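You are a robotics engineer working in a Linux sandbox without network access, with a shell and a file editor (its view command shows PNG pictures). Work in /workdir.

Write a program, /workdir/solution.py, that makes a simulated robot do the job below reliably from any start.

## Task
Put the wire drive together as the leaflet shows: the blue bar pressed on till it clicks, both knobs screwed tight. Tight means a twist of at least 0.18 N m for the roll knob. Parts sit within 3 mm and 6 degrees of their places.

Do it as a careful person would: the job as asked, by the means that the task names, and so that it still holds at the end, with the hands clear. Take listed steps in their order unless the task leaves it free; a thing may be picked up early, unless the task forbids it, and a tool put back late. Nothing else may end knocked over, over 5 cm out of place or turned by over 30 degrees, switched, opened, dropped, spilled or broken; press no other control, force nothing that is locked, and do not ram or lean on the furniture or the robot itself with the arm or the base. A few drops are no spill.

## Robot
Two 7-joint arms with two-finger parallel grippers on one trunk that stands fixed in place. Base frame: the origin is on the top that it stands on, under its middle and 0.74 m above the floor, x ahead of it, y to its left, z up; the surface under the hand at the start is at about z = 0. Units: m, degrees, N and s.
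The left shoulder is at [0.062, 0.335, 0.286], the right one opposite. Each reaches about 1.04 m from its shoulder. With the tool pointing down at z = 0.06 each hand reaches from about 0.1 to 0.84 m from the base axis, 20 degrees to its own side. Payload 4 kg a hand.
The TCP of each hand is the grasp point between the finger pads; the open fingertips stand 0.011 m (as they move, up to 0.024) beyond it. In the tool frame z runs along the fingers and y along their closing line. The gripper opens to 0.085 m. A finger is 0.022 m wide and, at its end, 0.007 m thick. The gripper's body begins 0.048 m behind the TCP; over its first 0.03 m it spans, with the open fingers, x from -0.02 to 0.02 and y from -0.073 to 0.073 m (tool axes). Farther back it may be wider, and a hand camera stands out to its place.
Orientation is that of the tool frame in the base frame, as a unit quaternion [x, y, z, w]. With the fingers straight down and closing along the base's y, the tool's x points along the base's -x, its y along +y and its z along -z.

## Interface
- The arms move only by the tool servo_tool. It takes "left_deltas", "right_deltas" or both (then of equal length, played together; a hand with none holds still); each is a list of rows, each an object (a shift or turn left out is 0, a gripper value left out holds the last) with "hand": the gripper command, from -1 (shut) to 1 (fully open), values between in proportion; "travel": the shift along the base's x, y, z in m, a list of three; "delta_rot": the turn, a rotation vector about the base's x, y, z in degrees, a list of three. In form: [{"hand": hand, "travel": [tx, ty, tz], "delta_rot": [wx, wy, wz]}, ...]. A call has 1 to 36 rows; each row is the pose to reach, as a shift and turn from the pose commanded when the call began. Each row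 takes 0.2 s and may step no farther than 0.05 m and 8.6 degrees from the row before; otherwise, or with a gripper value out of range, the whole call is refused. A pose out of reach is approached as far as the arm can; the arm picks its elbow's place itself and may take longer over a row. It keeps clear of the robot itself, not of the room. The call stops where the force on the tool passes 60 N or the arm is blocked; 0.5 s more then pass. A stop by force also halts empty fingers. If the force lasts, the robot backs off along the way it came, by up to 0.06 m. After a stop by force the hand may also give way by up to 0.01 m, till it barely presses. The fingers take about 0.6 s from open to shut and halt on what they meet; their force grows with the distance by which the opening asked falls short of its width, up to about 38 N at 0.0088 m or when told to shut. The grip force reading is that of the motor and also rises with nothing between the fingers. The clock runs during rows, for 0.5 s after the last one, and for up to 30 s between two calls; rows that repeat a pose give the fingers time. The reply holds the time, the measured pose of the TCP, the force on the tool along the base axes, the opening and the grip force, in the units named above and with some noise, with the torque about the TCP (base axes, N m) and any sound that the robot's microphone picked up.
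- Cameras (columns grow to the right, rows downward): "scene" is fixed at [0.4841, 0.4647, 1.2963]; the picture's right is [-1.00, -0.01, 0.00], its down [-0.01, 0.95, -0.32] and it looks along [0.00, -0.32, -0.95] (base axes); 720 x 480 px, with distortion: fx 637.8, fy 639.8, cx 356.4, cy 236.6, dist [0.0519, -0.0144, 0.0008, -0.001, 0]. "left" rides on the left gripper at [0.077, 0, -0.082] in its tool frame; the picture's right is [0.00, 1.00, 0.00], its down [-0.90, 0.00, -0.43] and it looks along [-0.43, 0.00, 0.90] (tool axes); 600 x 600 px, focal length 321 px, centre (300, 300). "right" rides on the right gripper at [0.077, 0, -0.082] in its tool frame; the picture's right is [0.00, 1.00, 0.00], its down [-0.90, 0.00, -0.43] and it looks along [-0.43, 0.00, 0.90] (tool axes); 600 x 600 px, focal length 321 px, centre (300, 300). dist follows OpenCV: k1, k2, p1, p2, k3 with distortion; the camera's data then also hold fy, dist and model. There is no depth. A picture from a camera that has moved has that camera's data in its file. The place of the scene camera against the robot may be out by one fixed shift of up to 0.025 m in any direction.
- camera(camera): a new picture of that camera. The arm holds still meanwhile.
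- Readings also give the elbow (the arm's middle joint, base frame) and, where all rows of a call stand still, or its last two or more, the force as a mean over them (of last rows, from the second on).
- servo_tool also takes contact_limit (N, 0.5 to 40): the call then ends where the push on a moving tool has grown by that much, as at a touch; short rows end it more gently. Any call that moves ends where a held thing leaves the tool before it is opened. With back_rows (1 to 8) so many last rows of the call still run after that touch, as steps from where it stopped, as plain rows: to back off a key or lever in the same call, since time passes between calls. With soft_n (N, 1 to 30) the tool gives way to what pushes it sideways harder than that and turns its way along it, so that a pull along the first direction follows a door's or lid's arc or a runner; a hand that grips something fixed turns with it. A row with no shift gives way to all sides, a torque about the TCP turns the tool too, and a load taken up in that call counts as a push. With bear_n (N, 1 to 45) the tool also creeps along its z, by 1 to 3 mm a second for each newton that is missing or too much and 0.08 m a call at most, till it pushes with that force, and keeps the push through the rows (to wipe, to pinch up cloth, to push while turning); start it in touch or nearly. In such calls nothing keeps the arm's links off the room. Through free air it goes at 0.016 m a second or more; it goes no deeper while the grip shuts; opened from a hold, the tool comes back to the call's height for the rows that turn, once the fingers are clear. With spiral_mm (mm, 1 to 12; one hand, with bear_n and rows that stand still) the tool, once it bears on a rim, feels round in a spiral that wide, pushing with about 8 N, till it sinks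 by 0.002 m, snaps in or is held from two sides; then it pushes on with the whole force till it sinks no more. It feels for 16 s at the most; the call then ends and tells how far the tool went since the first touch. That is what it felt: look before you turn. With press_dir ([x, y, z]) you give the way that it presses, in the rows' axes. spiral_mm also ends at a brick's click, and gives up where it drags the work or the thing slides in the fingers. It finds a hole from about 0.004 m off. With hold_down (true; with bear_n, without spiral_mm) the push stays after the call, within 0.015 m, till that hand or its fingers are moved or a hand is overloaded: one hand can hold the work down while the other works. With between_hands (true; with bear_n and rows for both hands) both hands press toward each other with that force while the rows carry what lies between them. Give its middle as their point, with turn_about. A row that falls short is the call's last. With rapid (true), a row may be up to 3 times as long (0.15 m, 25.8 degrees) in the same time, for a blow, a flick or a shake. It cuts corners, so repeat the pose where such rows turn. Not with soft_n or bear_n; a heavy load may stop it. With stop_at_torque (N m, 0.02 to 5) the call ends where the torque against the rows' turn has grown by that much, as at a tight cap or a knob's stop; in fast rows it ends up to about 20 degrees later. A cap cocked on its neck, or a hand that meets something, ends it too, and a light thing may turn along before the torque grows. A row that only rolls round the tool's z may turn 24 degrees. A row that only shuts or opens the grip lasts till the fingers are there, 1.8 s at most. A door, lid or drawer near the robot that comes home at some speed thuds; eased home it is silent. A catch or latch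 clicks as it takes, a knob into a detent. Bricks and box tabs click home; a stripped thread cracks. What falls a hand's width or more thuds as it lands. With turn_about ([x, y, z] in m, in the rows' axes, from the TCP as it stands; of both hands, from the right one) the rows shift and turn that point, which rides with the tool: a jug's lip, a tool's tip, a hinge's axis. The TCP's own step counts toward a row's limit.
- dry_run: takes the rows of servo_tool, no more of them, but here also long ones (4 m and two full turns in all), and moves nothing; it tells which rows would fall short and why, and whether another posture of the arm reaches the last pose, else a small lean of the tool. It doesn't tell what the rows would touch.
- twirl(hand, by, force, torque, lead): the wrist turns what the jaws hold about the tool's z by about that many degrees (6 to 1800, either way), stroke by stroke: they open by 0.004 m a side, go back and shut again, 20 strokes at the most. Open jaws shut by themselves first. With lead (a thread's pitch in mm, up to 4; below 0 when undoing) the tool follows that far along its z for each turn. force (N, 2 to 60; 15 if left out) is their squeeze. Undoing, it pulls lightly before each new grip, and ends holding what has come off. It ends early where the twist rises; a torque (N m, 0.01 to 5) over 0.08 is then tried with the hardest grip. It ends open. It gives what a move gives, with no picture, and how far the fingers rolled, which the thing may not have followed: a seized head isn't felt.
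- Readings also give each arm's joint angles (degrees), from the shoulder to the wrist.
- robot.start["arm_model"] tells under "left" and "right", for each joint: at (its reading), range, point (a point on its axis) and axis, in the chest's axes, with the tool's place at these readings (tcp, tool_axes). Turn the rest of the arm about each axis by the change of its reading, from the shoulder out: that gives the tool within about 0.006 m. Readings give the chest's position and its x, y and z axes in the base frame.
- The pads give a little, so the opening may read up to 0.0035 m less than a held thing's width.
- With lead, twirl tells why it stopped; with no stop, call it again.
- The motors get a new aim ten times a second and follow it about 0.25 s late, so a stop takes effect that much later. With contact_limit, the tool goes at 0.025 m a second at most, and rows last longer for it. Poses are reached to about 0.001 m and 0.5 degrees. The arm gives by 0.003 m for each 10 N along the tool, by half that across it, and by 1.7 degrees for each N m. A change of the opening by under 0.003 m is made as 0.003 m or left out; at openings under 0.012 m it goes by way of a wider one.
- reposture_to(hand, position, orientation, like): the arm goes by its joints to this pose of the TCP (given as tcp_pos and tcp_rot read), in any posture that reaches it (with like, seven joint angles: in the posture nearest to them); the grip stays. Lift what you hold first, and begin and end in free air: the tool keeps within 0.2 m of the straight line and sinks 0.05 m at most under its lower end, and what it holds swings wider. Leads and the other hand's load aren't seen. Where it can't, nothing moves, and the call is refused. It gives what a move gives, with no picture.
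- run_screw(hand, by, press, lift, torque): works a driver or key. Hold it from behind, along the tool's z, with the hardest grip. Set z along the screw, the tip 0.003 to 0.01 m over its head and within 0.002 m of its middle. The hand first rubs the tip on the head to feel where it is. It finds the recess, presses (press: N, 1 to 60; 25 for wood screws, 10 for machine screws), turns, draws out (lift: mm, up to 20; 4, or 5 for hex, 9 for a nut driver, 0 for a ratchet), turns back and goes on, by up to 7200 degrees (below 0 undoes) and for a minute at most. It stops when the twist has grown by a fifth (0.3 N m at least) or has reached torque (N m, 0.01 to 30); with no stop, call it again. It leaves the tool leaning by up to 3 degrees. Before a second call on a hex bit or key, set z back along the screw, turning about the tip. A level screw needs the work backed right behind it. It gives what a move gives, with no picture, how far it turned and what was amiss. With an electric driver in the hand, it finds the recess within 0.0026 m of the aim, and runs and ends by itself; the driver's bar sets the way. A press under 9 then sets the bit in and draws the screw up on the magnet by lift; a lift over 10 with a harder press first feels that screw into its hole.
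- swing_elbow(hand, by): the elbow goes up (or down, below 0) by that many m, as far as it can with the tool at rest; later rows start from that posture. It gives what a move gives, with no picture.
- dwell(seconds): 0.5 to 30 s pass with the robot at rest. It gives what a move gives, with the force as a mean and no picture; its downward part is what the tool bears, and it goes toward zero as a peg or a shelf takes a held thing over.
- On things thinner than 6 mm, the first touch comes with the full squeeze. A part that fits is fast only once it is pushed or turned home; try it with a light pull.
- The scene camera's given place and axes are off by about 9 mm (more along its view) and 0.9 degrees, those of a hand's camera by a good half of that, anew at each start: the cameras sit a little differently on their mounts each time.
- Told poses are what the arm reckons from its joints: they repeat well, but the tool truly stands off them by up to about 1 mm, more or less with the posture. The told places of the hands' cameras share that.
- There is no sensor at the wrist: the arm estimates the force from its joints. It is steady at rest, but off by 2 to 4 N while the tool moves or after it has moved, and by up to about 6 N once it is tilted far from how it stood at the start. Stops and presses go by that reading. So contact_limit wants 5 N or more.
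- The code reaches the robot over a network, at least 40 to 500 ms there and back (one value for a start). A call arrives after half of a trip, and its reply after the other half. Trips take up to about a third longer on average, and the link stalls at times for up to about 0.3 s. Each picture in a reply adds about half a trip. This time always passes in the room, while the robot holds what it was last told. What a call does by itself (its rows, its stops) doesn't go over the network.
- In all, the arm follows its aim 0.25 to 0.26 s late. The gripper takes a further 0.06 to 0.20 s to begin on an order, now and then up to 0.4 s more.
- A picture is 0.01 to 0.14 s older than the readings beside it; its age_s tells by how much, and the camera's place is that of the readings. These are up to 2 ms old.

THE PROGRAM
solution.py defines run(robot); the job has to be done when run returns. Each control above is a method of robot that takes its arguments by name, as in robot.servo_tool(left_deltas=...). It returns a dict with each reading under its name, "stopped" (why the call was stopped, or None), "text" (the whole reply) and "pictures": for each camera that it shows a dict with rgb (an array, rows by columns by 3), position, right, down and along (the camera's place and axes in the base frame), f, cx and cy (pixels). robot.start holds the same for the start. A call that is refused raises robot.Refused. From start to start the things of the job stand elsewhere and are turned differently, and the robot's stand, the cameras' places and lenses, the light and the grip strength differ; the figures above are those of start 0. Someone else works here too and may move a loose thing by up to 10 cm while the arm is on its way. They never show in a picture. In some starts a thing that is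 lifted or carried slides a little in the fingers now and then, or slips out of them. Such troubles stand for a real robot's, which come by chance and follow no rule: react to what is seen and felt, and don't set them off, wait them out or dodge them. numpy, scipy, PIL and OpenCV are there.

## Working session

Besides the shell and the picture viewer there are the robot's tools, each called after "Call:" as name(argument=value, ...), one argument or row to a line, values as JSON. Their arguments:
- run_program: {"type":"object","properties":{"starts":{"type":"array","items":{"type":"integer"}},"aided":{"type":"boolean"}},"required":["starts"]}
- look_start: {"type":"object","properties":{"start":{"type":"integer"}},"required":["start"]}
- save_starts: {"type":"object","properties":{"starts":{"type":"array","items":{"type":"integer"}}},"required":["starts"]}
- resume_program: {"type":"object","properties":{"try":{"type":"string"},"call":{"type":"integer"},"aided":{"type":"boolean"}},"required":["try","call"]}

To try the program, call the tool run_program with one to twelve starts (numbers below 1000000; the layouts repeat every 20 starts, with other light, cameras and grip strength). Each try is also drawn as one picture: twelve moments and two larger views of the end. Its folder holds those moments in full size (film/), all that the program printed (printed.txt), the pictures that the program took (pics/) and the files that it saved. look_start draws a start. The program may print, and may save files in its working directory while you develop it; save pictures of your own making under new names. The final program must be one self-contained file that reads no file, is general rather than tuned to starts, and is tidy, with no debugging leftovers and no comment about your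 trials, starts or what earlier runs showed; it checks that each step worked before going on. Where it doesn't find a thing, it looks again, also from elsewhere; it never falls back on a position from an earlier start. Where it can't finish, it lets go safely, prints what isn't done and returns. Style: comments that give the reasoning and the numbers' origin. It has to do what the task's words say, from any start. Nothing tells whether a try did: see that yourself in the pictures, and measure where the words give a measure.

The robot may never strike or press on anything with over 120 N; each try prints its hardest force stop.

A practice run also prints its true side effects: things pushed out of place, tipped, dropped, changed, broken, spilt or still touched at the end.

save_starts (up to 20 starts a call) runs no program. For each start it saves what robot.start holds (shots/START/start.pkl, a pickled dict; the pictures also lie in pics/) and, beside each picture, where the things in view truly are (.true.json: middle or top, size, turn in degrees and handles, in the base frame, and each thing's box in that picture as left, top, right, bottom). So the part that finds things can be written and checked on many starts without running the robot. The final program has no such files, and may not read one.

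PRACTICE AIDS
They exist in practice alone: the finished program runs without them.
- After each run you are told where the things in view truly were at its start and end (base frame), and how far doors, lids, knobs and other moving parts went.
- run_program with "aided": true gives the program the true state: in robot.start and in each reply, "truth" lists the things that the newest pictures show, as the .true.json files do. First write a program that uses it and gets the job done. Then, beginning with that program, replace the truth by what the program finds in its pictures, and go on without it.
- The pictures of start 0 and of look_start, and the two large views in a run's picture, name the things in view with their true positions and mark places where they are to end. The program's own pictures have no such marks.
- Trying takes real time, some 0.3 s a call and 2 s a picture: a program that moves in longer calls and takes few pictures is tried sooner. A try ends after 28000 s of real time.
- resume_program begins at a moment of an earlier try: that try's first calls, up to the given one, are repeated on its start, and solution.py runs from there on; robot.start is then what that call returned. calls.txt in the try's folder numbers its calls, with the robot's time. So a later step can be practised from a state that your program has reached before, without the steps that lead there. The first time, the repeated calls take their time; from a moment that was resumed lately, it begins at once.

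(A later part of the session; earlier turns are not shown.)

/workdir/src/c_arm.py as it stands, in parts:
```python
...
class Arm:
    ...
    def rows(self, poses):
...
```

```bash
cd /workdir && sed -n 325,373p src/a_geometry.py; sed -n 1,262p src/b_vision.py
```

```text
BUSH = np.array([9.0, 0.0, -4.0])  # the brass bush on the guide's narrow faces, nearer its underside


class Part:
    def __init__(self, kind, pose, trust=0.0, is_perched=False):
        self.kind, self.pose = kind, pose
        self.trust = trust  # up to 1.5 for one close picture that shows all its edges
        self.is_perched = is_perched  # on or against the housing, rather than flat on the table

    def solids(self, margin=0.0):
        return placed(self.kind.solids, self.pose, margin)

    def is_upright(self):
        return self.pose[2, 2] > 0.95

    def overlaps(self, other):
        """Whether the two lie so much in one place that they must be one thing."""
        points = apply(other.pose, other.kind.skin)
        return apart(self.pose, other.pose) < 12 or min(solid.distance(points).min() for solid in self.solids()) < -3


# ---------------------------------------------------------------------------- the hand

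DOWN = turn(y=180)  # the tool pointing down, closing along y, its camera toward -x
PAD_HALF_WIDTH = 11.0
CAMERA = np.array([77.0, 0.0, -82.0])


def fingertip(opening):
    """How far the fingertips stand beyond the TCP; they swing on links 57 mm long."""
    return min(np.sqrt(57.1 ** 2 - (opening / 2 - 4.9) ** 2) - 32, 24.0)


def finger_solids(opening, tip=None):
    """Pads, their backings, inner links, heels and outer links, in the tool's frame."""
    tip, half, solids = tip or fingertip(opening), opening / 2, []
    heel = np.array([0, half + 25.7, tip - 51])
    knee = np.array([0, 60, heel[2] - np.sqrt(47.7 ** 2 - (60 - heel[1]) ** 2)])
    for side in (-1, 1):
        solids += [box(-x, x, side * half, side * (half + thick), tip - back, tip - front)
                   for x, thick, back, front in ((PAD_HALF_WIDTH, 7.5, 38, 0), (7.5, 14.5, 46, 6.5),
                                                 (19.5, 15, 80, 39), (14, 33, 58, 44))]
        solids.append(rod(9, heel * [1, side, 1], knee * [1, side, 1]))
    return solids


# The links' cranks, the body, its front, the box on its back, the camera, and the wrist's plate.
PALM = [block(24, 134, -100, -62), drum(44, -310, -95), block(40, 80, -100, -48),
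        box(-58, -30, -19, 19, -123, -82), box(40, 101, -17, 17, -140, -80), box(0, 86, -46, 46, -176, -139)]


# ---------------------------------------------------------------------------- pictures

def filled(outlines, size):
    """A mask of the convex hulls of several sets of pixels."""
    mask = np.zeros(size, np.uint8)
    for outline in outlines:
        cv2.fillConvexPoly(mask, cv2.convexHull(np.round(outline * 16).astype(np.int32)), 1, shift=4)
    return mask


class View:
    """A picture of a hand camera, with the pose and opening of that hand."""

    def __init__(self, picture, arm):
        self.rgb = picture['rgb'].astype(np.float32)
        self.focal = picture['f']
        self.centre = np.array([picture['cx'], picture['cy']]) - 0.5  # pixels count from their middles
        axes = np.array([picture['right'], picture['down'], picture['along']]).T
        self.told = shift(*np.array(picture['position']) * 1000)
        self.told[:3, :3] = Rotation.from_matrix(axes).as_matrix()
        self.arm, self.tool, self.opening = arm, arm.pose, arm.opening

    @property
    def pose(self):
        return self.told @ self.arm.mount

    @property
    def eye(self):
        return self.pose[:3, 3]

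    def hand(self, margin):
        return placed(finger_solids(self.opening) + PALM[:3], self.tool, margin)

    def pixels(self, points):
        """Project points that are given in the camera's frame."""
        return points[..., :2] / np.maximum(points[..., 2:], 1) * self.focal + self.centre

    def project(self, points):
        return self.pixels(apply(inv(self.pose), points))

    def rays(self, pixels):
        flat = (pixels - self.centre) / self.focal
        return unit(np.c_[flat, np.ones(len(flat))] @ self.pose[:3, :3].T)

    def on_level(self, pixels, z):
        """Where the pixels' rays come down to height z; very far off if they never do."""
        rays = self.rays(pixels)
        return self.eye + rays * ((z - self.eye[2]) / np.minimum(rays[:, 2], -1e-3))[:, None]

    def detail_at(self, point):
        return self.focal / norm(point - self.eye)

    def inside(self, pixels, border=0):
        return ((pixels > border) & (pixels < np.array(self.rgb.shape[1::-1]) - 1 - border)).all(-1)

    def sample(self, pixels, image=None):
        """The picture's values at a two-dimensional array of pixels."""
        return cv2.remap(self.rgb if image is None else image, pixels.astype(np.float32), None,
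                         cv2.INTER_LINEAR, borderMode=cv2.BORDER_REPLICATE)

    def silhouette(self, solids):
        return filled([self.project(solid.corners()) for solid in solids], self.rgb.shape[:2])

    def expected_edges(self, shape, in_camera, others):
        """The shape's edge points that nothing hides, with their pixels and normals there."""
        points, along = shape.edges(inv(in_camera)[:3, 3])
        pixels = self.pixels(apply(in_camera, points))
        tangents = unit(self.pixels(apply(in_camera, points + 0.1 * along)) - pixels)
        shown = self.inside(pixels, 8)
        shown &= ~hidden_by(others + self.hand(1.0), apply(self.pose @ in_camera, points), self.eye)
        return points[shown], pixels[shown], (tangents[:, ::-1] * [-1, 1])[shown]

    def find_edges(self, pixels, normals, reach):
        """Offset and strength of the best step in colour within `reach` pixels along each normal."""
        offsets = np.arange(-reach - 2, reach + 2.01, 0.25)
        lines = pixels[:, None] + offsets[:, None] * normals[:, None]
        beside = (normals[:, ::-1] * [-1, 1])[:, None]
        profiles = sum(self.sample(lines + side * beside) for side in (-1, 0, 1)) / 3
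        profiles = cv2.GaussianBlur(profiles, (9, 1), 2.0)
        steps = norm(profiles[:, 10:-6] - profiles[:, 6:-10], axis=2)
        offsets = offsets[8:-8]
        before, here, after = steps[:, :-2], steps[:, 1:-1], steps[:, 2:]
        peaks = np.where((here >= before) & (here > after), here, 0)
        rows = np.arange(len(pixels))
        best = (peaks * np.exp(-(offsets[1:-1] / reach) ** 2)).argmax(1)
        bend = np.minimum((before - 2 * here + after)[rows, best], -1e-6)
        between = np.clip(0.5 * (before - after)[rows, best] / bend, -0.5, 0.5)
        return offsets[1:-1][best] + 0.25 * between, peaks[rows, best]


# ---------------------------------------------------------------------------- fitting shapes

FAINT_EDGE, CLEAR_EDGE = 4.0, 14.0  # grey levels per pixel; the grain stays under the first
Match = namedtuple('Match', 'view points pixels normals weights')


def match_edges(view, shape, in_camera, others, reach):
    points, pixels, normals = view.expected_edges(shape, in_camera, others)
    if len(points) < 8:
        return Match(view, points, pixels, normals, np.zeros(len(points)))
    offsets, strengths = view.find_edges(pixels, normals, reach)
    weights = np.clip((strengths - FAINT_EDGE) / (CLEAR_EDGE - FAINT_EDGE), 0, 1)
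    return Match(view, points, pixels + offsets[:, None] * normals, normals, weights)


def misses(match, in_camera):
    """By how many pixels the shape's edges miss those in the picture."""
    pixels = match.view.pixels(apply(in_camera, match.points))
    return ((pixels - match.pixels) * match.normals).sum(1)


def support(match, in_camera):
    """The share of the expected edge points that the picture bears out."""
    good = (np.abs(misses(match, in_camera)) < 1.0) & (match.weights > 0)
    return good.sum() / max(len(good), 20)


def adjust(matches, in_camera, spread, start=None):
    """The values for which in_camera(values, view) explains the matches best.

    `spread` tells how far each value may be expected to be from zero. Neighbouring edge
    points err together, so each counts as good to a pixel only; stray ones fade out.
    """
    def residuals(values):
        miss = np.concatenate([misses(m, in_camera(values, m.view)) * m.weights for m in matches])
        return np.r_[np.sign(miss) * 0.6 * np.sqrt(np.log1p((miss / 0.6) ** 2)), values / spread]

    start = np.zeros(len(spread)) if start is None else start
    return least_squares(residuals, start, x_scale=np.minimum(spread, 1.0), max_nfev=20).x


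def fit_pose(views, shape, pose, spread, others=(), axes=None, start=None):
    """Refine a pose by small shifts and turns along `axes`; returns it with its support."""
    axes = np.eye(4) if axes is None else axes
    pivot = shift(*pose[:3, 3]) @ shift(*-axes[:3, 3]) @ axes
    spread = np.maximum(spread, 1e-3)

    def in_camera(values, view):
        return inv(view.pose) @ pivot @ nudge(values) @ inv(pivot) @ pose

    values = np.zeros(6) if start is None else start
    for reach in (3.5, 2.5, 1.75):
        matches = [match_edges(view, shape, in_camera(values, view), list(others), reach)
                   for view in views]
        values = adjust(matches, in_camera, spread, values)
    borne_out = np.mean([support(match, in_camera(values, match.view)) for match in matches])
    return views[0].pose @ in_camera(values, views[0]), borne_out


def edge_scores(view, shape, poses, others):
    """For each of many nearby poses, how many of its edge points lie on steps in the picture."""
    middle = poses[len(poses) // 2]
    points, _, normals = view.expected_edges(shape, inv(view.pose) @ middle, others)
    if not len(points):
        return np.zeros(len(poses))
    in_camera = inv(view.pose) @ np.array(poses)
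    pixels = view.pixels(np.einsum('nij,pj->npi', in_camera[:, :3, :3], points) + in_camera[:, None, :3, 3])
    soft = cv2.GaussianBlur(view.rgb, (0, 0), 1.0)
    steps = norm(view.sample(pixels + normals, soft) - view.sample(pixels - normals, soft), axis=2)
    return np.tanh(steps / (2 * CLEAR_EDGE)).sum(1)


def best_pose(views, shape, poses, others=()):
    """The one of many nearby poses whose edges lie best on those in the pictures."""
    return poses[np.argmax(sum(edge_scores(view, shape, poses, list(others)) for view in views))]


# ---------------------------------------------------------------------------- finding things

def find_leaflet(views):
    """The leaflet's pose and a length that surely covers it, or None.

    Its print is the only rich pattern over the table, so features matched between pictures
    of one camera lie mostly on one leaning plane.
    """
    sift, features, points = cv2.SIFT_create(contrastThreshold=0.02), [], [np.zeros((0, 3))]
    for view in views:
        spots, looks = sift.detectAndCompute(view.rgb.mean(2).astype(np.uint8), None)
        if len(spots) > 10:
            features.append((view, view.rays(np.array([spot.pt for spot in spots])), looks))
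    for (one, rays_one, looks_one), (two, rays_two, looks_two) in itertools.combinations(features, 2):
        if one.arm is not two.arm:
            continue
        pairs = np.array([(a.queryIdx, a.trainIdx)
                          for a, b in cv2.BFMatcher().knnMatch(looks_one, looks_two, k=2)
                          if a.distance < 0.8 * b.distance], int).reshape(-1, 2)
        first, second, baseline = rays_one[pairs[:, 0]], rays_two[pairs[:, 1]], two.eye - one.eye
        across = np.cross(first, second)
        depth = (np.cross(baseline, second) * across).sum(1) / ((across ** 2).sum(1) + 1e-9)
        meet = (np.abs(unit(across) @ baseline) < 4) & (norm(across, axis=1) > 0.1)
        points.append((one.eye + depth[:, None] * first)[meet & (depth > 100) & (depth < 900)])
    points = np.vstack(points)
    points = points[(points[:, 2] > 20) & (points[:, 2] < 275)]
    if len(points) < 30:
        return None
    planes = []
    for yaw in range(360):
        local = apply(turn(z=-yaw), points)
        foot = local[:, 1] - local[:, 2] * np.tan(np.radians(LEAFLET_LEAN))
        near = np.abs(foot - foot[:, None]) < 7
        on_plane = near[near.sum(1).argmax()]
        planes.append((on_plane.sum(), yaw, np.median(foot[on_plane]), local[on_plane, 0]))
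    count, yaw, foot, along = max(planes, key=lambda plane: plane[0])
    first, last = np.percentile(along, [3, 97])  # stray matches lie on the plane too
    if count < 30 or not 0.6 < (last - first) / LEAFLET_LENGTH < 1.05:
        return None
    # The print's features lie about 10 mm left of the board's middle.
    return turn(z=yaw) @ shift((first + last) / 2 + 10, foot), 2 * LEAFLET_LENGTH - (last - first)


def trace_leaflet(views, rough):
    """The leaflet's pose from the board's edges, starting up to 40 mm off along it."""
    poses = [rough @ shift(x, y) @ turn(z=yaw) for yaw in (-1, -0.5, 0, 0.5, 1)
             for x in range(-40, 41, 2) for y in range(-12, 13, 2)]
    return best_pose(views, BOARD, poses)


def find_housing(views, leaflet):
    """Likely poses of the housing, best first: a light plate with four dark collars and a dark motor."""
    cell = 3.0
    xs, ys = np.meshgrid(np.arange(0, 900, cell), np.arange(-550, 550, cell))
    level = np.stack([xs, ys, np.full_like(xs, 60)], -1)
    maps = []
    for view in views:
        pixels = view.project(level)
        blocked = hidden_by(leaflet + view.hand(0), level.reshape(-1, 3), view.eye)
        # Glints on the steel are clipped so that they do not outweigh the dark marks.
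        grey = np.minimum(view.sample(pixels, cv2.GaussianBlur(view.rgb.mean(2), (0, 0), 0.8)), 150)
        maps.append((grey, view.inside(pixels) & ~blocked.reshape(xs.shape)))
    ticks = np.arange(-36, 37) * cell
    patch = np.stack([*np.meshgrid(ticks, ticks), np.zeros((len(ticks),) * 2)], -1).reshape(-1, 3)
    yaws, scores = range(0, 360, 10), []
    for yaw in yaws:
        local = apply(turn(z=-yaw), patch)
        motor = block(20, 38, -1, 1, -25, -81).distance(local) < 0
        collars = np.min([collar.distance(local + 60 * UP) for collar in COLLARS], axis=0) < -0.5
        used = motor | (block(120, 82, -1, 1, 0, 1).distance(local) < 0)
        light = ~(motor | collars)
        pattern = unit((light - light[used].mean()) * used).reshape(len(ticks), -1)
        window, total = used.reshape(pattern.shape).astype(np.float32), 0
        for grey, seen in maps:
            sums = cv2.filter2D(grey, -1, window)
            scatter = cv2.filter2D(grey * grey, -1, window) - sums * sums / used.sum()
            likeness = cv2.filter2D(grey, -1, pattern) / np.sqrt(np.abs(scatter) + 100 * used.sum())
            # Uncalibrated cameras disagree by up to 10 mm.
            total = total + cv2.blur(cv2.dilate(np.maximum(likeness * seen, 0) ** 4, None), (5, 5))
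        scores.append(total)
    scores, poses = np.array(scores), []
    for _ in range(3):
        index, row, column = np.unravel_index(scores.argmax(), scores.shape)
        poses.append(shift(xs[row, column], ys[row, column]) @ turn(z=yaws[index]))
        scores[:, np.hypot(xs - xs[row, column], ys - ys[row, column]) < 60] = 0
    return poses


def housing_in(view, guess):
    """The housing's pose as one close picture shows it, starting up to 20 mm and 8 degrees off."""
    steps = np.arange(-20, 21, 2.0)
    pose = best_pose([view], HOUSING, [shift(x, y) @ guess @ turn(z=yaw) for yaw in range(-8, 9, 2)
                                     for x in steps for y in steps])
```

```bash
cd /workdir && ./build.sh "" && sed -n 318,326p src/a_geometry.py && cat dev/tr.sh dev/key.sh dev/rv.py dev/sub.py dev/show.py; ls; ls runs 2>/dev/null; df -h /workdir | tail -1
```

```text
1905 solution.py
BAR = Kind('keeper bar', 15.5, [block(92, 15.9, 0.3, 12.7), block(43.3, 7.9, 12.7, 15.1)],
           [drum(4, 0.3, 12.7, x) for x in (-34, 34)], 180, ANY_FACE,
           [(0, -15.5, 74)], entry=6.5, drop=2.5, tips=3, offsets=[0, -22, 22], waist=19)
KNOB = Kind('roll knob', 31, [drum(11.3, 0.5, 3.3), drum(7.7, 3.3, 16.9), drum(13.5, 16.9, 30.5)], [], 0,
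            [turn(y=86), turn(y=-86), turn(y=180)],
            [(*at, 73) for at in SHAFTS], entry=7.5, drop=7.5, tips=19, offsets=[0], waist=24)
KINDS = [GUIDE, DRIVE, PRESSURE, BAR, KNOB]  # the leaflet's order
BUSH = np.array([9.0, 0.0, -4.0])  # the brass bush on the guide's narrow faces, nearer its underside

#!/bin/bash
# tr.sh run from to [width]
sed 's/left joints allow.*//; s/right joints allow.*//; s/; the commanded pose is now.*//; s/  */ /g; s/\[ /[/g; s/-0\. /0 /g; s/\. / /g' /workdir/runs/$1/trace.txt | awk -v a=${2:-0} -v b=${3:-9999} '$1>=a && $1<=b' | grep -v " pic$" | grep -v "^ *[0-9]* grip-> " | cut -c1-${4:-170}
#!/bin/bash
dev/tr.sh $1 ${2:-0} ${3:-9999} ${4:-140} | grep -E "!!|DROPPED|^ *[0-9]+ (take|approach|install)|height_over|follow-> False|tighten|grasp-> None|Traceback|Error" | sed 's/ q7.*Tz[-0-9.]*//; s/Setback //'
exec(open('/workdir/dev/lib.py').read())
import os,re,json
np.set_printoptions(precision=1,suppress=True,linewidth=200)
class Run:
    def __init__(s,d):
        d=d if os.path.isdir(d) else glob.glob(f'/workdir/runs/{d}')[0]; s.dir=d
        L=pickle.load(open(d+'/log.pkl','rb')); s.start,s.tape,s.trace=L[:3]
        fs=sorted((f for f in glob.glob(d+'/pics/*.png') if not os.path.basename(f).startswith('000')),key=lambda f:int(os.path.basename(f).split('_')[0]))
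        s.files={i+1:f for (i,t),f in zip([(i,t) for i,t in enumerate(s.tape) if t[0]=='camera'],fs)}
        s.arms={'left':FakeArm(),'right':FakeArm()}
        idx=[int(l[:4]) for l in s.trace if 'housing_in->' in l]; s.close=idx; s.side=s.tape[idx[0]-1][1]['camera']
        if len(L)>3: s.arms[s.side].mount,s.housing,s.leaflet=L[3]
        else:
            f=d+'/cal.pkl'
            if not os.path.exists(f):
                g=[np.array(re.findall(r'-?\d+\.?\d*',l.split('P[')[1].split(']')[0]),float) for l in s.trace if 'housing_in->' in l]
                m,H,_=calibrate([s.view(i) for i in idx],[nudge(x) for x in g])
                l=[l for l in s.trace if 'trace_leaflet->' in l][0]
                pickle.dump((m,H,nudge(np.array(re.findall(r'-?\d+\.?\d*',l.split('P[')[1].split(']')[0]),float))),open(f,'wb'))
            s.arms[s.side].mount,s.housing,s.leaflet=pickle.load(open(f,'rb'))
    def view(s,n):
        name,k,r=s.tape[n-1]; h=k['camera']; a=s.arms[h]; a.side=h; pic=r['pictures'][h]
        r=next(t[2] for t in s.tape[n-1::-1] if h+'_tcp_pos' in t[2])
        a.pose=shift(*np.array(r[h+'_tcp_pos'])*1e3); a.pose[:3,:3]=Rotation.from_quat(r[h+'_tcp_rot']).as_matrix(); a.opening=r[h+'_grip_width']*1e3
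        v=View({**pic,'rgb':cv2.imread(s.files[n])[:,:,::-1]},a); v.n=n; return v
    def bench(s): return Bench(s.housing,s.leaflet,LEAFLET_LENGTH)
def crop(v,pt,half=40,sc=4,things=(),others=()):
    return overlay(v,things,sc,(np.array(pt,float),2*half*sc),others)
def sub(path, old, new):
    path='/workdir/'+path; s=open(path).read(); assert s.count(old)==1,(path,old,s.count(old)); open(path,'w').write(s.replace(old,new))
def swap(path, start, end, new):
    """replace from the line holding `start` up to (not including) `end`"""
    path='/workdir/'+path; s=open(path).read(); assert s.count(start)==1,(start,s.count(start)); i=s.index(start); j=s.index(end,i+len(start)) if end else len(s); open(path,'w').write(s[:i]+new+s[j:])
exec(open('/workdir/dev/rv.py').read())
# show.py half sc cols run:n:x,y,z ...
T=[]; R={}; half,sc,cols=map(int,sys.argv[1:4])
for a in sys.argv[4:]:
    d,ns,pt=a.split(':'); r=R.setdefault(d,None) or Run(d); R[d]=r
    for n in map(int,ns.split(',')):
        n=min(k for k in r.files if k>=n); v=r.view(n); fix=r.bench().fixtures(); P=spot_parts(v,Tints(v,fix),fix)
        im=crop(v,[float(x) for x in pt.split(',')],half,sc,[(p.kind,p.pose) for p in P]); cv2.putText(im,f'{d} {n}',(3,14),0,.45,(0,255,255)); T.append(im)
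mont(T,'/workdir/pics/t.png',cols)
build.sh
dev
pics
runs
shots
solution.py
src
start0
002_start4
003_start0
004_start0
005_start0
006_start0
007_start0
008_start0
009_start0
010_start0
011_start0
012_start0
013_start0
013_start1
013_start2
013_start3
013_start4
013_start5
013_start6
013_start7
013_start8
013_start9
014_start10
014_start11
014_start12
014_start13
014_start14
014_start15
014_start16
014_start17
014_start18
014_start19
015_start0
016_start0
016_start12
018_start0
018_start12
018_start7
020_start106
020_start108
020_start109
020_start110
020_start111
020_start113
020_start114
020_start115
020_start116
020_start117
021_start120
021_start121
021_start124
021_start125
/dev/vda        252G  3.0G   79G   4% /
```

Call:
run_program(
  starts=[200,201,202,203,204,205],
)

```text
start 200: the program ran to its end; ended at 795 s after 265 calls; force stops 0; side effects: none; picture: runs/022_start200/film.png
truly, at the start (base frame, m): drive roll middle [0.586, -0.111, 0.006], turned 59.0 degrees; pressure roll middle [0.393, 0.044, 0.006], turned -6.0 degrees; drive roll middle [0.267, 0.137, 0.006], turned 83.0 degrees; pressure roll middle [0.36, 0.1, 0.006], turned -108.0 degrees; wire guide middle [0.643, -0.129, 0.013], turned -128.0 degrees; roll knob middle [0.705, -0.105, 0.016], turned -89.0 degrees; roll knob middle [0.291, 0.031, 0.016], turned -168.0 degrees; keeper bar middle [0.38, -0.04, 0.008], turned 81.0 degrees; leaflet middle [0.592, -0.31, 0.133], turned 173.0 degrees
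truly, at the end (base frame, m): drive roll middle [0.564, 0.019, 0.067], turned -2.0 degrees; pressure roll middle [0.496, -0.016, 0.067], turned 3.0 degrees; drive roll middle [0.496, 0.019, 0.067], turned 88.0 degrees; pressure roll middle [0.564, -0.015, 0.067], turned -107.0 degrees; wire guide middle [0.53, 0.0, 0.071], turned 0.0 degrees; roll knob middle [0.564, 0.019, 0.088], turned -141.0 degrees; roll knob middle [0.496, 0.019, 0.088], turned -83.0 degrees; keeper bar middle [0.53, -0.015, 0.082], turned 180.0 degrees; leaflet middle [0.592, -0.31, 0.133], turned 173.0 degrees
265 calls, 648 s; []

start 201: the program ran to its end; ended at 848 s after 264 calls; force stops 0; side effects: none; picture: runs/022_start201/film.png
truly, at the start (base frame, m): drive roll middle [0.693, -0.054, 0.006], turned -162.0 degrees; pressure roll middle [0.35, -0.093, 0.006], turned 158.0 degrees; drive roll middle [0.278, -0.075, 0.006], turned 16.0 degrees; pressure roll middle [0.485, 0.152, 0.006], turned -42.0 degrees; wire guide middle [0.792, -0.008, 0.013], turned 88.0 degrees; roll knob middle [0.701, 0.027, 0.016], turned -88.0 degrees; roll knob middle [0.461, -0.063, 0.016], turned 86.0 degrees; keeper bar middle [0.176, 0.058, 0.008], turned 126.0 degrees; leaflet middle [0.611, -0.256, 0.133], turned 171.0 degrees
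truly, at the end (base frame, m): drive roll middle [0.496, 0.069, 0.067], turned 179.0 degrees; pressure roll middle [0.496, 0.034, 0.067], turned 163.0 degrees; drive roll middle [0.564, 0.069, 0.067], turned -91.0 degrees; pressure roll middle [0.564, 0.034, 0.067], turned -44.0 degrees; wire guide middle [0.53, 0.05, 0.071], turned 179.0 degrees; roll knob middle [0.496, 0.069, 0.088], turned -59.0 degrees; roll knob middle [0.564, 0.069, 0.088], turned 26.0 degrees; keeper bar middle [0.53, 0.034, 0.082], turned 180.0 degrees; leaflet middle [0.611, -0.256, 0.133], turned 171.0 degrees
264 calls, 703 s; []

start 202: the program ran to its end; ended at 749 s after 252 calls; force stops 0; side effects: none; picture: runs/022_start202/film.png
truly, at the start (base frame, m): drive roll middle [0.453, 0.261, 0.006], turned 3.0 degrees; pressure roll middle [0.387, 0.21, 0.006], turned 148.0 degrees; drive roll middle [0.283, 0.066, 0.006], turned 130.0 degrees; pressure roll middle [0.508, -0.076, 0.006], turned 44.0 degrees; wire guide middle [0.671, -0.016, 0.013], turned -108.0 degrees; roll knob middle [0.614, 0.039, 0.016], turned 156.0 degrees; roll knob middle [0.387, -0.105, 0.016], turned -101.0 degrees; keeper bar middle [0.175, -0.089, 0.008], turned -80.0 degrees; leaflet middle [0.454, -0.271, 0.133], turned -178.0 degrees
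truly, at the end (base frame, m): drive roll middle [0.514, 0.069, 0.067], turned -1.0 degrees; pressure roll middle [0.446, 0.035, 0.067], turned 144.0 degrees; drive roll middle [0.446, 0.069, 0.067], turned 89.0 degrees; pressure roll middle [0.514, 0.034, 0.067], turned 13.0 degrees; wire guide middle [0.48, 0.05, 0.071], turned 180.0 degrees; roll knob middle [0.514, 0.069, 0.088], turned -47.0 degrees; roll knob middle [0.446, 0.069, 0.088], turned -15.0 degrees; keeper bar middle [0.48, 0.034, 0.082], turned 0.0 degrees; leaflet middle [0.454, -0.271, 0.133], turned -178.0 degrees
252 calls, 588 s; ['the drive roll slipped out', 'the roll knob is not where it was']

start 203: the program ran to its end; ended at 950 s after 302 calls; force stops 0; side effects: none; picture: runs/022_start203/film.png
truly, at the start (base frame, m): drive roll middle [0.769, -0.016, 0.006], turned -126.0 degrees; pressure roll middle [0.388, -0.121, 0.006], turned -38.0 degrees; drive roll middle [0.418, -0.057, 0.006], turned -139.0 degrees; pressure roll middle [0.665, -0.004, 0.006], turned -24.0 degrees; wire guide middle [0.618, 0.169, 0.013], turned 60.0 degrees; roll knob middle [0.708, 0.087, 0.016], turned 16.0 degrees; roll knob middle [0.54, -0.109, 0.016], turned 33.0 degrees; keeper bar middle [0.268, 0.137, 0.008], turned -10.0 degrees; leaflet middle [0.536, -0.309, 0.133], turned 172.0 degrees
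truly, at the end (base frame, m): drive roll middle [0.564, 0.019, 0.067], turned 88.0 degrees; pressure roll middle [0.496, -0.016, 0.067], turned -35.0 degrees; drive roll middle [0.496, 0.019, 0.067], turned -91.0 degrees; pressure roll middle [0.564, -0.015, 0.067], turned -45.0 degrees; wire guide middle [0.53, 0.0, 0.071], turned -179.0 degrees; roll knob middle [0.496, 0.019, 0.088], turned 68.0 degrees; roll knob middle [0.564, 0.019, 0.088], turned -115.0 degrees; keeper bar middle [0.53, -0.016, 0.082], turned 0.0 degrees; leaflet middle [0.536, -0.309, 0.133], turned 172.0 degrees
302 calls, 706 s; ['the drive roll slipped out', 'the roll knob is not where it was']

start 204: the program ran to its end; ended at 784 s after 238 calls; force stops 0; side effects: none; picture: runs/022_start204/film.png
truly, at the start (base frame, m): drive roll middle [0.239, 0.116, 0.006], turned -47.0 degrees; pressure roll middle [0.38, -0.053, 0.006], turned -76.0 degrees; drive roll middle [0.492, -0.076, 0.006], turned -14.0 degrees; pressure roll middle [0.153, -0.104, 0.006], turned -166.0 degrees; wire guide middle [0.316, 0.049, 0.013], turned -52.0 degrees; roll knob middle [0.071, 0.095, 0.016], turned 103.0 degrees; roll knob middle [0.358, -0.152, 0.016], turned 146.0 degrees; keeper bar middle [0.382, -0.333, 0.008], turned -2.0 degrees; leaflet middle [0.491, 0.166, 0.133], turned -46.0 degrees
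truly, at the end (base frame, m): drive roll middle [0.224, -0.039, 0.067], turned -47.0 degrees; pressure roll middle [0.249, -0.015, 0.067], turned -26.0 degrees; drive roll middle [0.272, -0.087, 0.067], turned -47.0 degrees; pressure roll middle [0.296, -0.063, 0.067], turned -172.0 degrees; wire guide middle [0.261, -0.049, 0.071], turned -45.0 degrees; roll knob middle [0.272, -0.087, 0.088], turned 48.0 degrees; roll knob middle [0.224, -0.039, 0.088], turned -29.0 degrees; keeper bar middle [0.273, -0.039, 0.082], turned 135.0 degrees; leaflet middle [0.491, 0.166, 0.133], turned -46.0 degrees
238 calls, 637 s; []

start 205: the program ran to its end; ended at 802 s after 268 calls; force stops 0; side effects: none; picture: runs/022_start205/film.png
truly, at the start (base frame, m): drive roll middle [0.234, 0.148, 0.006], turned 132.0 degrees; pressure roll middle [0.082, 0.028, 0.006], turned -144.0 degrees; drive roll middle [0.416, -0.18, 0.006], turned 154.0 degrees; pressure roll middle [0.185, -0.099, 0.006], turned -76.0 degrees; wire guide middle [0.319, 0.063, 0.013], turned 173.0 degrees; roll knob middle [0.151, -0.144, 0.016], turned -150.0 degrees; roll knob middle [0.396, -0.098, 0.016], turned -38.0 degrees; keeper bar middle [0.289, -0.314, 0.008], turned -92.0 degrees; leaflet middle [0.492, 0.155, 0.133], turned -47.0 degrees
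truly, at the end (base frame, m): drive roll middle [0.224, -0.039, 0.067], turned 44.0 degrees; pressure roll middle [0.297, -0.062, 0.067], turned -126.0 degrees; drive roll middle [0.272, -0.087, 0.067], turned 133.0 degrees; pressure roll middle [0.248, -0.014, 0.067], turned -100.0 degrees; wire guide middle [0.262, -0.05, 0.071], turned -45.0 degrees; roll knob middle [0.272, -0.087, 0.088], turned -56.0 degrees; roll knob middle [0.224, -0.039, 0.088], turned 170.0 degrees; keeper bar middle [0.273, -0.039, 0.082], turned -45.0 degrees; leaflet middle [0.492, 0.155, 0.133], turned -47.0 degrees
268 calls, 666 s; []
```

```bash
cd /workdir && for s in 200 201 202 203 204 205; do echo == $s; dev/tr.sh 022_start$s 0 9999 200 | grep -E "tighten|height_over|!!|twirl" | cut -c1-190| sed 's/ q7.*Tz/ Tz/' | awk '{printf "%s | ", $0} END {print ""}' | cut -c1-1800; done; cat runs/022_start200/printed.txt; ls runs/022_start200
```

```text
== 200
 71 height_over-> -0.98   |  86 height_over-> 0.41   | 113 height_over-> 0.57   | 127 height_over-> 0.57   | 142 height_over-> -0.23   | 157 height_over-> 0.42   | 164 height_over-> 0.42   | 189 twirl-> None t394 T[564 18.8 120.9 0.2 0.2 -40.3] Tz-0.12 fingers rolled: 920.0 strokes: 6  | 190 twirl-> None t466 T[563.7 19 118.6 0.3 -0.6 -40 ] Tz-0.11 fingers rolled: 900.0 strokes: 6  | 191 twirl-> None t505 T[563.4 18.9 118 -0.4 -1.2 25.9] Tz-0.06 fingers rolled: 322.0 strokes: 4 stopped: the twist at the wrist rose to the torque asked for  | 218 tighten-> True   | 220 height_over-> -0.77   | 232 twirl-> None t634 T[496.7 18.8 120.7 -0.4 2.6 -49.8] Tz-0.06 fingers rolled: 970.0 strokes: 6  | 233 twirl-> None t695 T[496.6 18.5 119.8 -0.8 2.4 -50.2] Tz0.17 fingers rolled: 720.0 strokes: 5  | 234 twirl-> None t749 T[496.3 17.7 120 -0.6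 2.5 74.9] Tz-0.03 fingers rolled: 450.0 strokes: 5 stopped: the twist at the wrist rose to the torque asked for  | 261 tighten-> True   | 263 height_over-> -0.86   | 
== 201
 67 height_over-> -0.47   |  94 height_over-> 0.76   | 109 height_over-> 0.50   | 123 height_over-> -0.09   | 138 height_over-> -0.69   | 156 height_over-> 0.87   | 163 height_over-> 0.06   | 188 twirl-> None t441 T[564.1 68.8 120.7 -0.5 0.1 -40.5] Tz-0.04 fingers rolled: 910.0 strokes: 6  | 189 twirl-> None t513 T[563.7 69.1 118 0.4 0.4 -40.5] Tz-0.08 fingers rolled: 900.0 strokes: 6  | 190 twirl-> None t561 T[564.1 68.9 117.6 0.1 1.1 137.3] Tz-0.11 fingers rolled: 360.0 strokes: 5 stopped: the twist at the wrist rose to the torque asked for  | 217 tighten-> True   | 219 height_over-> -0.36   | 231 twirl-> None t685 T[496.5 68.7 121.5 -1 0 -50.8] Tz0.0 fingers rolled: 910.0 strokes: 6  | 232 twirl-> None t757 T[496 69 118.8 -0.5 0 -51.3] Tz0.02 fingers rolled: 900.0 strokes: 6  | 233 twirl-> None t806 T[496.2 68.8 117.9 -0.8 0.2 125.1] Tz0.05 fingers rolled: 361.0 strokes: 5 stopped: the twist at the wrist rose to the torque asked for  | 260 tighten-> True   | 262 height_over-> -1.18   | 
== 202
 51 height_over-> -0.69   |  60 !! Setback the drive roll slipped out |  78 height_over-> -0.11   |  93 height_over-> 1.04   | 107 height_over-> -1.29   | 122 height_over-> -0.07   | 137 height_over-> 1.23   | 144 height_over-> -0.58   | 148 !! Setback the roll knob is not where it was | 176 twirl-> None t347 T[513.9 68.9 121.1 0 -0.5 -49.5] Tz-0.02 fingers rolled: 830.0 strokes: 6  | 177 twirl-> None t419 T[514.5 68.5 117.3 -0.1 -0.2 -50.2] Tz0.04 fingers rolled: 900.0 strokes: 6  | 178 twirl-> None t471 T[513.8 68.8 116.1 -0.2 -0.4 107.7] Tz0.0 fingers rolled: 424.0 strokes: 5 stopped: the twist at the wrist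 rose to the torque asked for  | 205 tighten-> True   | 207 height_over-> -1.01   | 219 twirl-> None t596 T[445.9 69 120.4 0.1 -0.2 -59.8] Tz-0.07 fingers rolled: 990.0 strokes: 6  | 220 twirl-> None t656 T[446.3 68.6 118.7 0.1 -0.2 -59.8] Tz0.05 fingers rolled: 720.0 strokes: 5  | 221 twirl-> None t707 T[445.9 69.1 117.3 0.2 -0.6 76 ] Tz0.0 fingers rolled: 450.0 strokes: 5 stopped: the twist at the wrist rose to the torque asked for  | 248 tighten-> True   | 250 height_over-> -0.54   | 
== 203
 52 height_over-> 0.34   |  61 !! Setback the drive roll slipped out |  86 !! Setback the drive roll slipped out | 104 height_over-> -0.45   | 119 height_over-> 0.98   | 133 height_over-> -0.64   | 148 height_over-> 0.27   | 166 height_over-> 1.39   | 173 height_over-> 0.20   | 177 !! Setback the roll knob is not where it was | 196 !! Setback the roll knob is not where it was | 226 twirl-> None t518 T[563.8 18.8 122 -0.4 0.4 -39.5] Tz-0.09 fingers rolled: 820.0 strokes: 6  | 227 twirl-> None t591 T[563.4 18.8 121.2 -0.2 0.4 -39.6] Tz-0.08 fingers rolled: 900.0 strokes: 6  | 228 twirl-> None t644 T[563.9 18.4 121.2 -0.5 0.5 106.4] Tz-0.03 fingers rolled: 450.0 strokes: 5 stopped: the twist at the wrist rose to the torque asked for  | 255 tighten-> True   | 257 height_over-> -1.69   | 269 twirl-> None t781 T[495.8 18.5 122.1 -0.3 -0.4 -49.5] Tz-0.06 fingers rolled: 930.0 strokes: 6  | 270 twirl-> None t854 T[495.6 18.9 120.1 -0.3 -0.5 -49.9] Tz-0.18 fingers rolled: 900.0 strokes: 6  | 271 twirl-> None t894 T[495.6 19.2 119.6 -0.8 -0.5 18.8] Tz-0.03 fingers rolled: 322.0 strokes: 4 stopped: the twist at the wrist rose to the torque asked for  | 298 tighten-> True   | 300 height_over-> -0.36   | 
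== 204
 55 height_over-> -0.85   |  70 height_over-> 0.50   |  85 height_over-> 0.55   | 111 height_over-> -0.42   | 126 height_over-> -0.14   | 141 height_over-> 1.55   | 148 height_over-> -0.29   | 161 twirl-> None t333 T[224.4 -39 121.5 0.4 1 34.3] Tz-0.02 fingers rolled: 840.0 strokes: 6  | 162 twirl-> None t395 T[224.2 -39.1 121.1 0.6 1 14 ] Tz-0.04 fingers rolled: 380.0 strokes: 8  | 163 twirl-> None t467 T[224.1 -39.3 119 0.5 1.1 33.7] Tz0.07 fingers rolled: 880.0 strokes: 6  | 164 twirl-> None t490 T[224 -39.6 118.9 0.9 0.6 135.4] Tz0.02 fingers rolled: 71.0 strokes: 3 stopped: the twist at the wrist rose to the torque asked for  | 191 tighten-> True   | 193 height_over-> -0.40   | 205 twirl-> None t616 T[271.9 -86.8 120.4 -0.5 -0.2 -5 ] Tz-0.08 fingers rolled: 880.0 strokes: 6  | 206 twirl-> None t677 T[272.3 -88.1 117.9 -0.1 0.2 -15.3] Tz-0.04 fingers rolled: 730.0 strokes: 5  | 207 twirl-> None t739 T[271.9 -86.8 116.5 -0.3 0.9 142.2] Tz-0.02 fingers rolled: 542.0 strokes: 6 stopped: the twist at the wrist rose to the torque asked fo | 234 tighten-> True   | 236 height_over-> -0.63   | 
== 205
 48 height_over-> -0.47   |  63 height_over-> 0.65   |  78 height_over-> 0.37   | 106 height_over-> -0.69   | 133 height_over-> -0.39   | 160 height_over-> 0.70   | 167 height_over-> -0.11   | 192 twirl-> None t398 T[224.6 -39.9 121.6 0.3 0.6 34.7] Tz0.13 fingers rolled: 840.0 strokes: 6  | 193 twirl-> None t470 T[224.5 -39.7 120 -0.2 -0.4 34.4] Tz0.1 fingers rolled: 900.0 strokes: 6  | 194 twirl-> None t520 T[224.3 -39.3 118.3 -0.5 -0.6 -157.5] Tz0.07 fingers rolled: 424.0 strokes: 5 stopped: the twist at the wrist rose to the torque asked f | 221 tighten-> True   | 223 height_over-> -0.54   | 235 twirl-> None t647 T[272 -87.4 121.4 0.3 -0.1 -4.7] Tz-0.01 fingers rolled: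 1020.0 strokes: 6  | 236 twirl-> None t708 T[272.7 -87.9 120.1 0.1 -0.2 -4.4] Tz-0.1 fingers rolled: 720.0 strokes: 5  | 237 twirl-> None t760 T[272.9 -87.9 117.5 0.3 -0.2 161.2] Tz-0.03 fingers rolled: 425.0 strokes: 5 stopped: the twist at the wrist rose to the torque asked for  | 264 tighten-> True   | 266 height_over-> -0.51   | 
265 calls, 648 s; []
calls.txt
film
film.png
log.pkl
pics
printed.txt
solution.py
trace.txt
```

View /workdir/runs/022_start202/film.png

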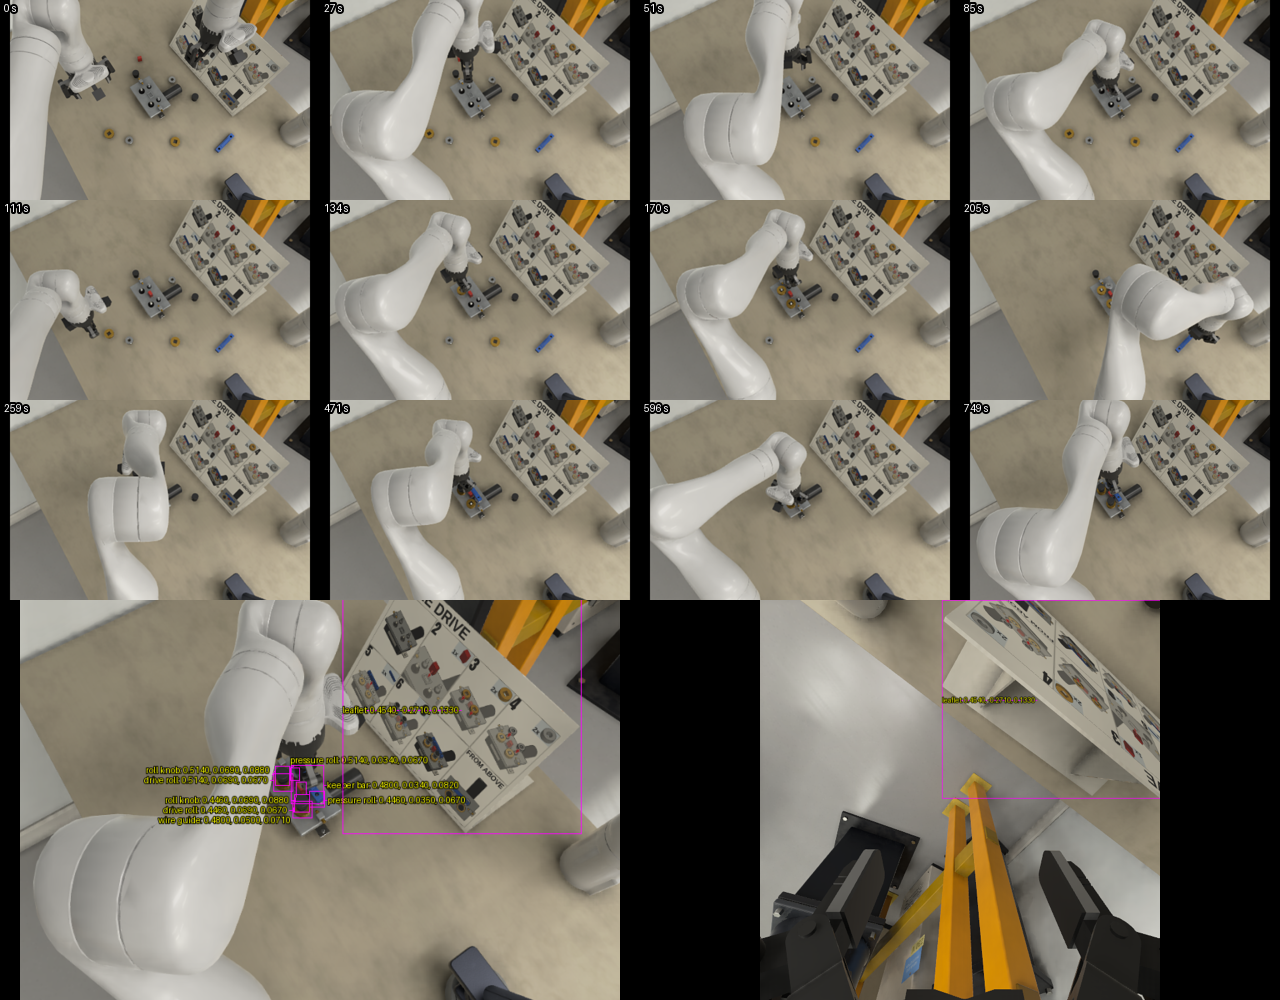

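```bash
cd /workdir && cat > dev/t_tq.py <<'E'
import pickle,sys,glob,numpy as np
np.set_printoptions(precision=2,suppress=True,linewidth=200)
for d in sys.argv[1:]:
  for d in sorted(glob.glob('runs/'+d)):
    L=pickle.load(open(d+'/log.pkl','rb')); tape=L[1]; rows=[]
    for n,k,r in tape:
        if k.get('stop_at_torque'):
            side='left' if 'left_deltas' in k else 'right'; rows.append((r[side+'_torque'][2],bool(r['stopped']),r[side+'_tcp_pos'][2]))
    for i in range(0,len(rows),24):
        a=np.array(rows[i:i+24]); print(d[5:],'idle %.2f'%a[:9,0].mean(),'grip %.2f'%a[12:,0].mean(),'diff %.2f'%(a[12:,0].mean()-a[:9,0].mean()),a[9:,0],'stops',int(a[:,1].sum()))
E
python3 dev/t_tq.py '022_*'; dev/tr.sh 022_start200 189 220 200 | cut -c1-150; grep -h "twirl" -A3 runs/022_start200/calls.txt | head -20
```

```text
022_start200 idle 0.01 grip 0.35 diff 0.34 [0.22 0.39 0.33 0.09 0.47 0.39 0.44 0.27 0.68 0.46 0.3  0.21 0.44 0.32 0.11] stops 0
022_start200 idle -0.03 grip 0.26 diff 0.29 [0.46 0.45 0.41 0.31 0.06 0.35 0.57 0.37 0.05 0.22 0.5  0.09 0.01 0.26 0.3 ] stops 0
022_start201 idle -0.01 grip 0.20 diff 0.21 [-0.13  0.23  0.24  0.29  0.06  0.12  0.02 -0.1   0.3   0.41  0.25  0.33  0.3   0.29  0.11] stops 1
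022_start201 idle 0.00 grip 0.34 diff 0.33 [0.3  0.6  0.56 0.37 0.15 0.52 0.58 0.52 0.12 0.29 0.37 0.26 0.17 0.42 0.29] stops 0
022_start202 idle -0.05 grip 0.37 diff 0.42 [0.26 0.37 0.29 0.19 0.5  0.54 0.32 0.36 0.27 0.13 0.47 0.33 0.34 0.48 0.51] stops 0
022_start202 idle 0.03 grip 0.38 diff 0.35 [0.27 0.37 0.42 0.34 0.58 0.44 0.3  0.18 0.3  0.45 0.62 0.37 0.24 0.29 0.44] stops 0
022_start203 idle -0.08 grip 0.17 diff 0.25 [0.2  0.06 0.39 0.55 0.2  0.05 0.02 0.16 0.18 0.28 0.04 0.01 0.2  0.18 0.19] stops 0
022_start203 idle -0.05 grip 0.25 diff 0.30 [ 0.05  0.46  0.32  0.21 -0.07  0.24  0.53  0.36  0.32  0.25  0.16  0.35  0.22  0.16  0.26] stops 0
022_start204 idle -0.03 grip 0.28 diff 0.31 [0.38 0.43 0.21 0.16 0.35 0.18 0.36 0.   0.39 0.45 0.21 0.07 0.31 0.47 0.45] stops 0
022_start204 idle 0.01 grip 0.32 diff 0.31 [0.06 0.29 0.22 0.05 0.33 0.54 0.19 0.33 0.39 0.47 0.23 0.19 0.42 0.35 0.4 ] stops 0
022_start205 idle 0.16 grip 0.36 diff 0.20 [0.47 0.54 0.57 0.37 0.2  0.43 0.46 0.33 0.33 0.34 0.44 0.37 0.32 0.33 0.39] stops 0
022_start205 idle 0.09 grip 0.30 diff 0.22 [0.22 0.24 0.39 0.12 0.29 0.21 0.24 0.46 0.32 0.21 0.22 0.34 0.47 0.33 0.41] stops 0
189 twirl-> None t394 T[564 18.8 120.9 0.2 0.2 -40.3] q7 164 w39.6 F[-1.4, -0.7, 1.5] Tz-0.12 fingers rolled: 920.0 strokes: 6 
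190 twirl-> None t466 T[563.7 19 118.6 0.3 -0.6 -40 ] q7 163 w39.6 F[-0.7, -2.2, 3.0] Tz-0.11 fingers rolled: 900.0 strokes: 6 
191 twirl-> None t505 T[563.4 18.9 118 -0.4 -1.2 25.9] q7 104 w40.4 F[-0.8, -0.6, 1.7] Tz-0.06 fingers rolled: 322.0 strokes: 4 stopped: the twist at 
192 follow-> True t512 T[563.9 19.7 116.3 -0.1 0 -137.4] q7 -66 w40.4 F[-1.3, -1.5, 0.2] Tz0.1 
193 follow-> True t514 T[564.4 19.4 116.3 0 -0.1 -143.3] q7 -61 w40.4 F[-2.5, -2.1, 1.8] Tz0.07 
194 follow-> True t515 T[564.3 20.4 117.2 0.1 0 -149 ] q7 -56 w40.4 F[-0.5, -1.1, 2.2] Tz-0.07 
195 follow-> True t516 T[564.5 19.3 116.2 0.1 0 -155 ] q7 -50 w40.4 F[-0.6, -1.4, 0.8] Tz0.09 
196 follow-> True t517 T[564.4 19.1 116.2 0.1 0 -161 ] q7 -45 w40.4 F[-0.5, -1.0, 1.6] Tz-0.03 
197 follow-> True t518 T[564.6 19.7 117.5 0.1 0.1 -167.3] q7 -40 w40.4 F[-1.5, -0.5, -0.1] Tz-0.01 
198 follow-> True t520 T[563.8 20.8 116.3 -0.5 0.1 -173.1] q7 -34 w40.4 F[0.5, 0.0, 0.7] Tz0.01 
199 follow-> True t521 T[564.2 19 116.2 0 -0.2 -179.4] q7 -30 w40.4 F[1.3, -0.8, 1.4] Tz-0.02 
200 follow-> True t522 T[564.6 19.7 116.1 0.2 0.3 174.7] q7 -24 w40.4 F[-0.5, 0.4, 1.2] Tz-0.03 
201 follow-> True t523 T[564.5 19.6 116.8 0 -0.2 168.9] q7 -19 w40.4 F[-0.9, -1.6, 1.4] Tz0.07 
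203 follow-> True t526 T[564.4 18.7 117.1 -0.2 0 163.1] q7 -14 w26.8 F[-1.7, -5.4, 1.8] Tz0.22 
204 follow-> True t527 T[564.1 18.8 117.1 -0.2 -0.2 157.4] q7 -10 w26.8 F[0.6, -7.8, 1.5] Tz0.39 
205 follow-> True t529 T[563.8 18.9 117 0.1 0.1 151.3] q7 -4 w26.4 F[-1.7, -7.2, 3.0] Tz0.33 
206 follow-> True t530 T[564.2 18.7 116.9 -0.2 -0.2 145.2] q7 1 w26.4 F[-1.6, -7.6, 3.7] Tz0.09 
207 follow-> True t532 T[564.3 18.6 116.9 0.1 -0.1 139.5] q7 6 w26.8 F[-0.5, -7.8, 4.5] Tz0.47 
208 follow-> True t533 T[563.5 19.2 116.8 -0.2 0.1 133.3] q7 11 w26.8 F[-2.9, -10.6, 3.4] Tz0.39 
209 follow-> True t534 T[563.2 20.1 116.8 -0.3 0 127.1] q7 17 w26.8 F[-4.5, -9.9, 4.0] Tz0.44 
210 follow-> True t535 T[563.5 19.8 116.7 0.3 0.2 121.1] q7 22 w26.4 F[-6.1, -8.6, 6.2] Tz0.27 
211 follow-> True t536 T[563.8 19.3 116.7 -0.1 0.1 115.5] q7 27 w26.8 F[-6.2, -8.8, 7.1] Tz0.68 
212 follow-> True t538 T[563.7 19.5 116.4 0 -0.3 109 ] q7 32 w26.8 F[-7.8, -9.2, 6.6] Tz0.46 
213 follow-> True t539 T[563.9 19.7 116.3 0.1 0.2 102.9] q7 38 w26.8 F[-6.8, -9.1, 6.1] Tz0.3 
214 follow-> True t541 T[563.6 20.8 115.9 -0.1 0.1 97 ] q7 43 w26.4 F[-7.8, -8.6, 6.5] Tz0.21 
215 follow-> True t542 T[563.8 20.8 115.6 0.1 0.1 91.1] q7 48 w26.8 F[-10.1, -6.0, 4.2] Tz0.44 
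216 follow-> True t544 T[564.1 20.5 115.5 0 0.2 85.1] q7 53 w26.8 F[-10.6, -3.8, 2.7] Tz0.32 
217 follow-> True t545 T[564.5 20.7 115.4 0.2 0 78.8] q7 58 w26.8 F[-10.8, -3.0, 3.6] Tz0.11 
218 tighten-> True  
219 follow-> False t549 T[570 23 165.2 0.3 -0.8 78.7] q7 60 w37.2 F[-0.2, -0.8, 1.8] Tz-0.12 
220 fit P[564.3 19.4 87.7 -0.4 0.1 0.3] moved [0.04, -0.27, 0.23] [-0.4 0.1 0 ] s0.74
220 height_over-> -0.77  
220 install roll knob P[496.3 19.4 88.5 0 0 0.3] 
220 find roll knob P[496.3 19.4 88.5 0 0 0.3] 
220 -> <roll knob P[291.4 31.5 15.5 0 0 5.5] d0.9> 
220 approach <roll knob P[291.4 31.5 15.5 0 0 5.5] d0.9> 
220 grasp-> G(T[291.4 31.5 43 0 0 75.5] w27+10 direct)  
189 394.3 s twirl
190 465.9 s twirl
191 505.2 s twirl
192 512.3 s servo_tool
193 513.6 s servo_tool
194 514.8 s servo_tool
--
232 634.4 s twirl
233 695.0 s twirl
234 748.6 s twirl
235 754.0 s servo_tool
236 755.2 s servo_tool
237 756.4 s servo_tool
```

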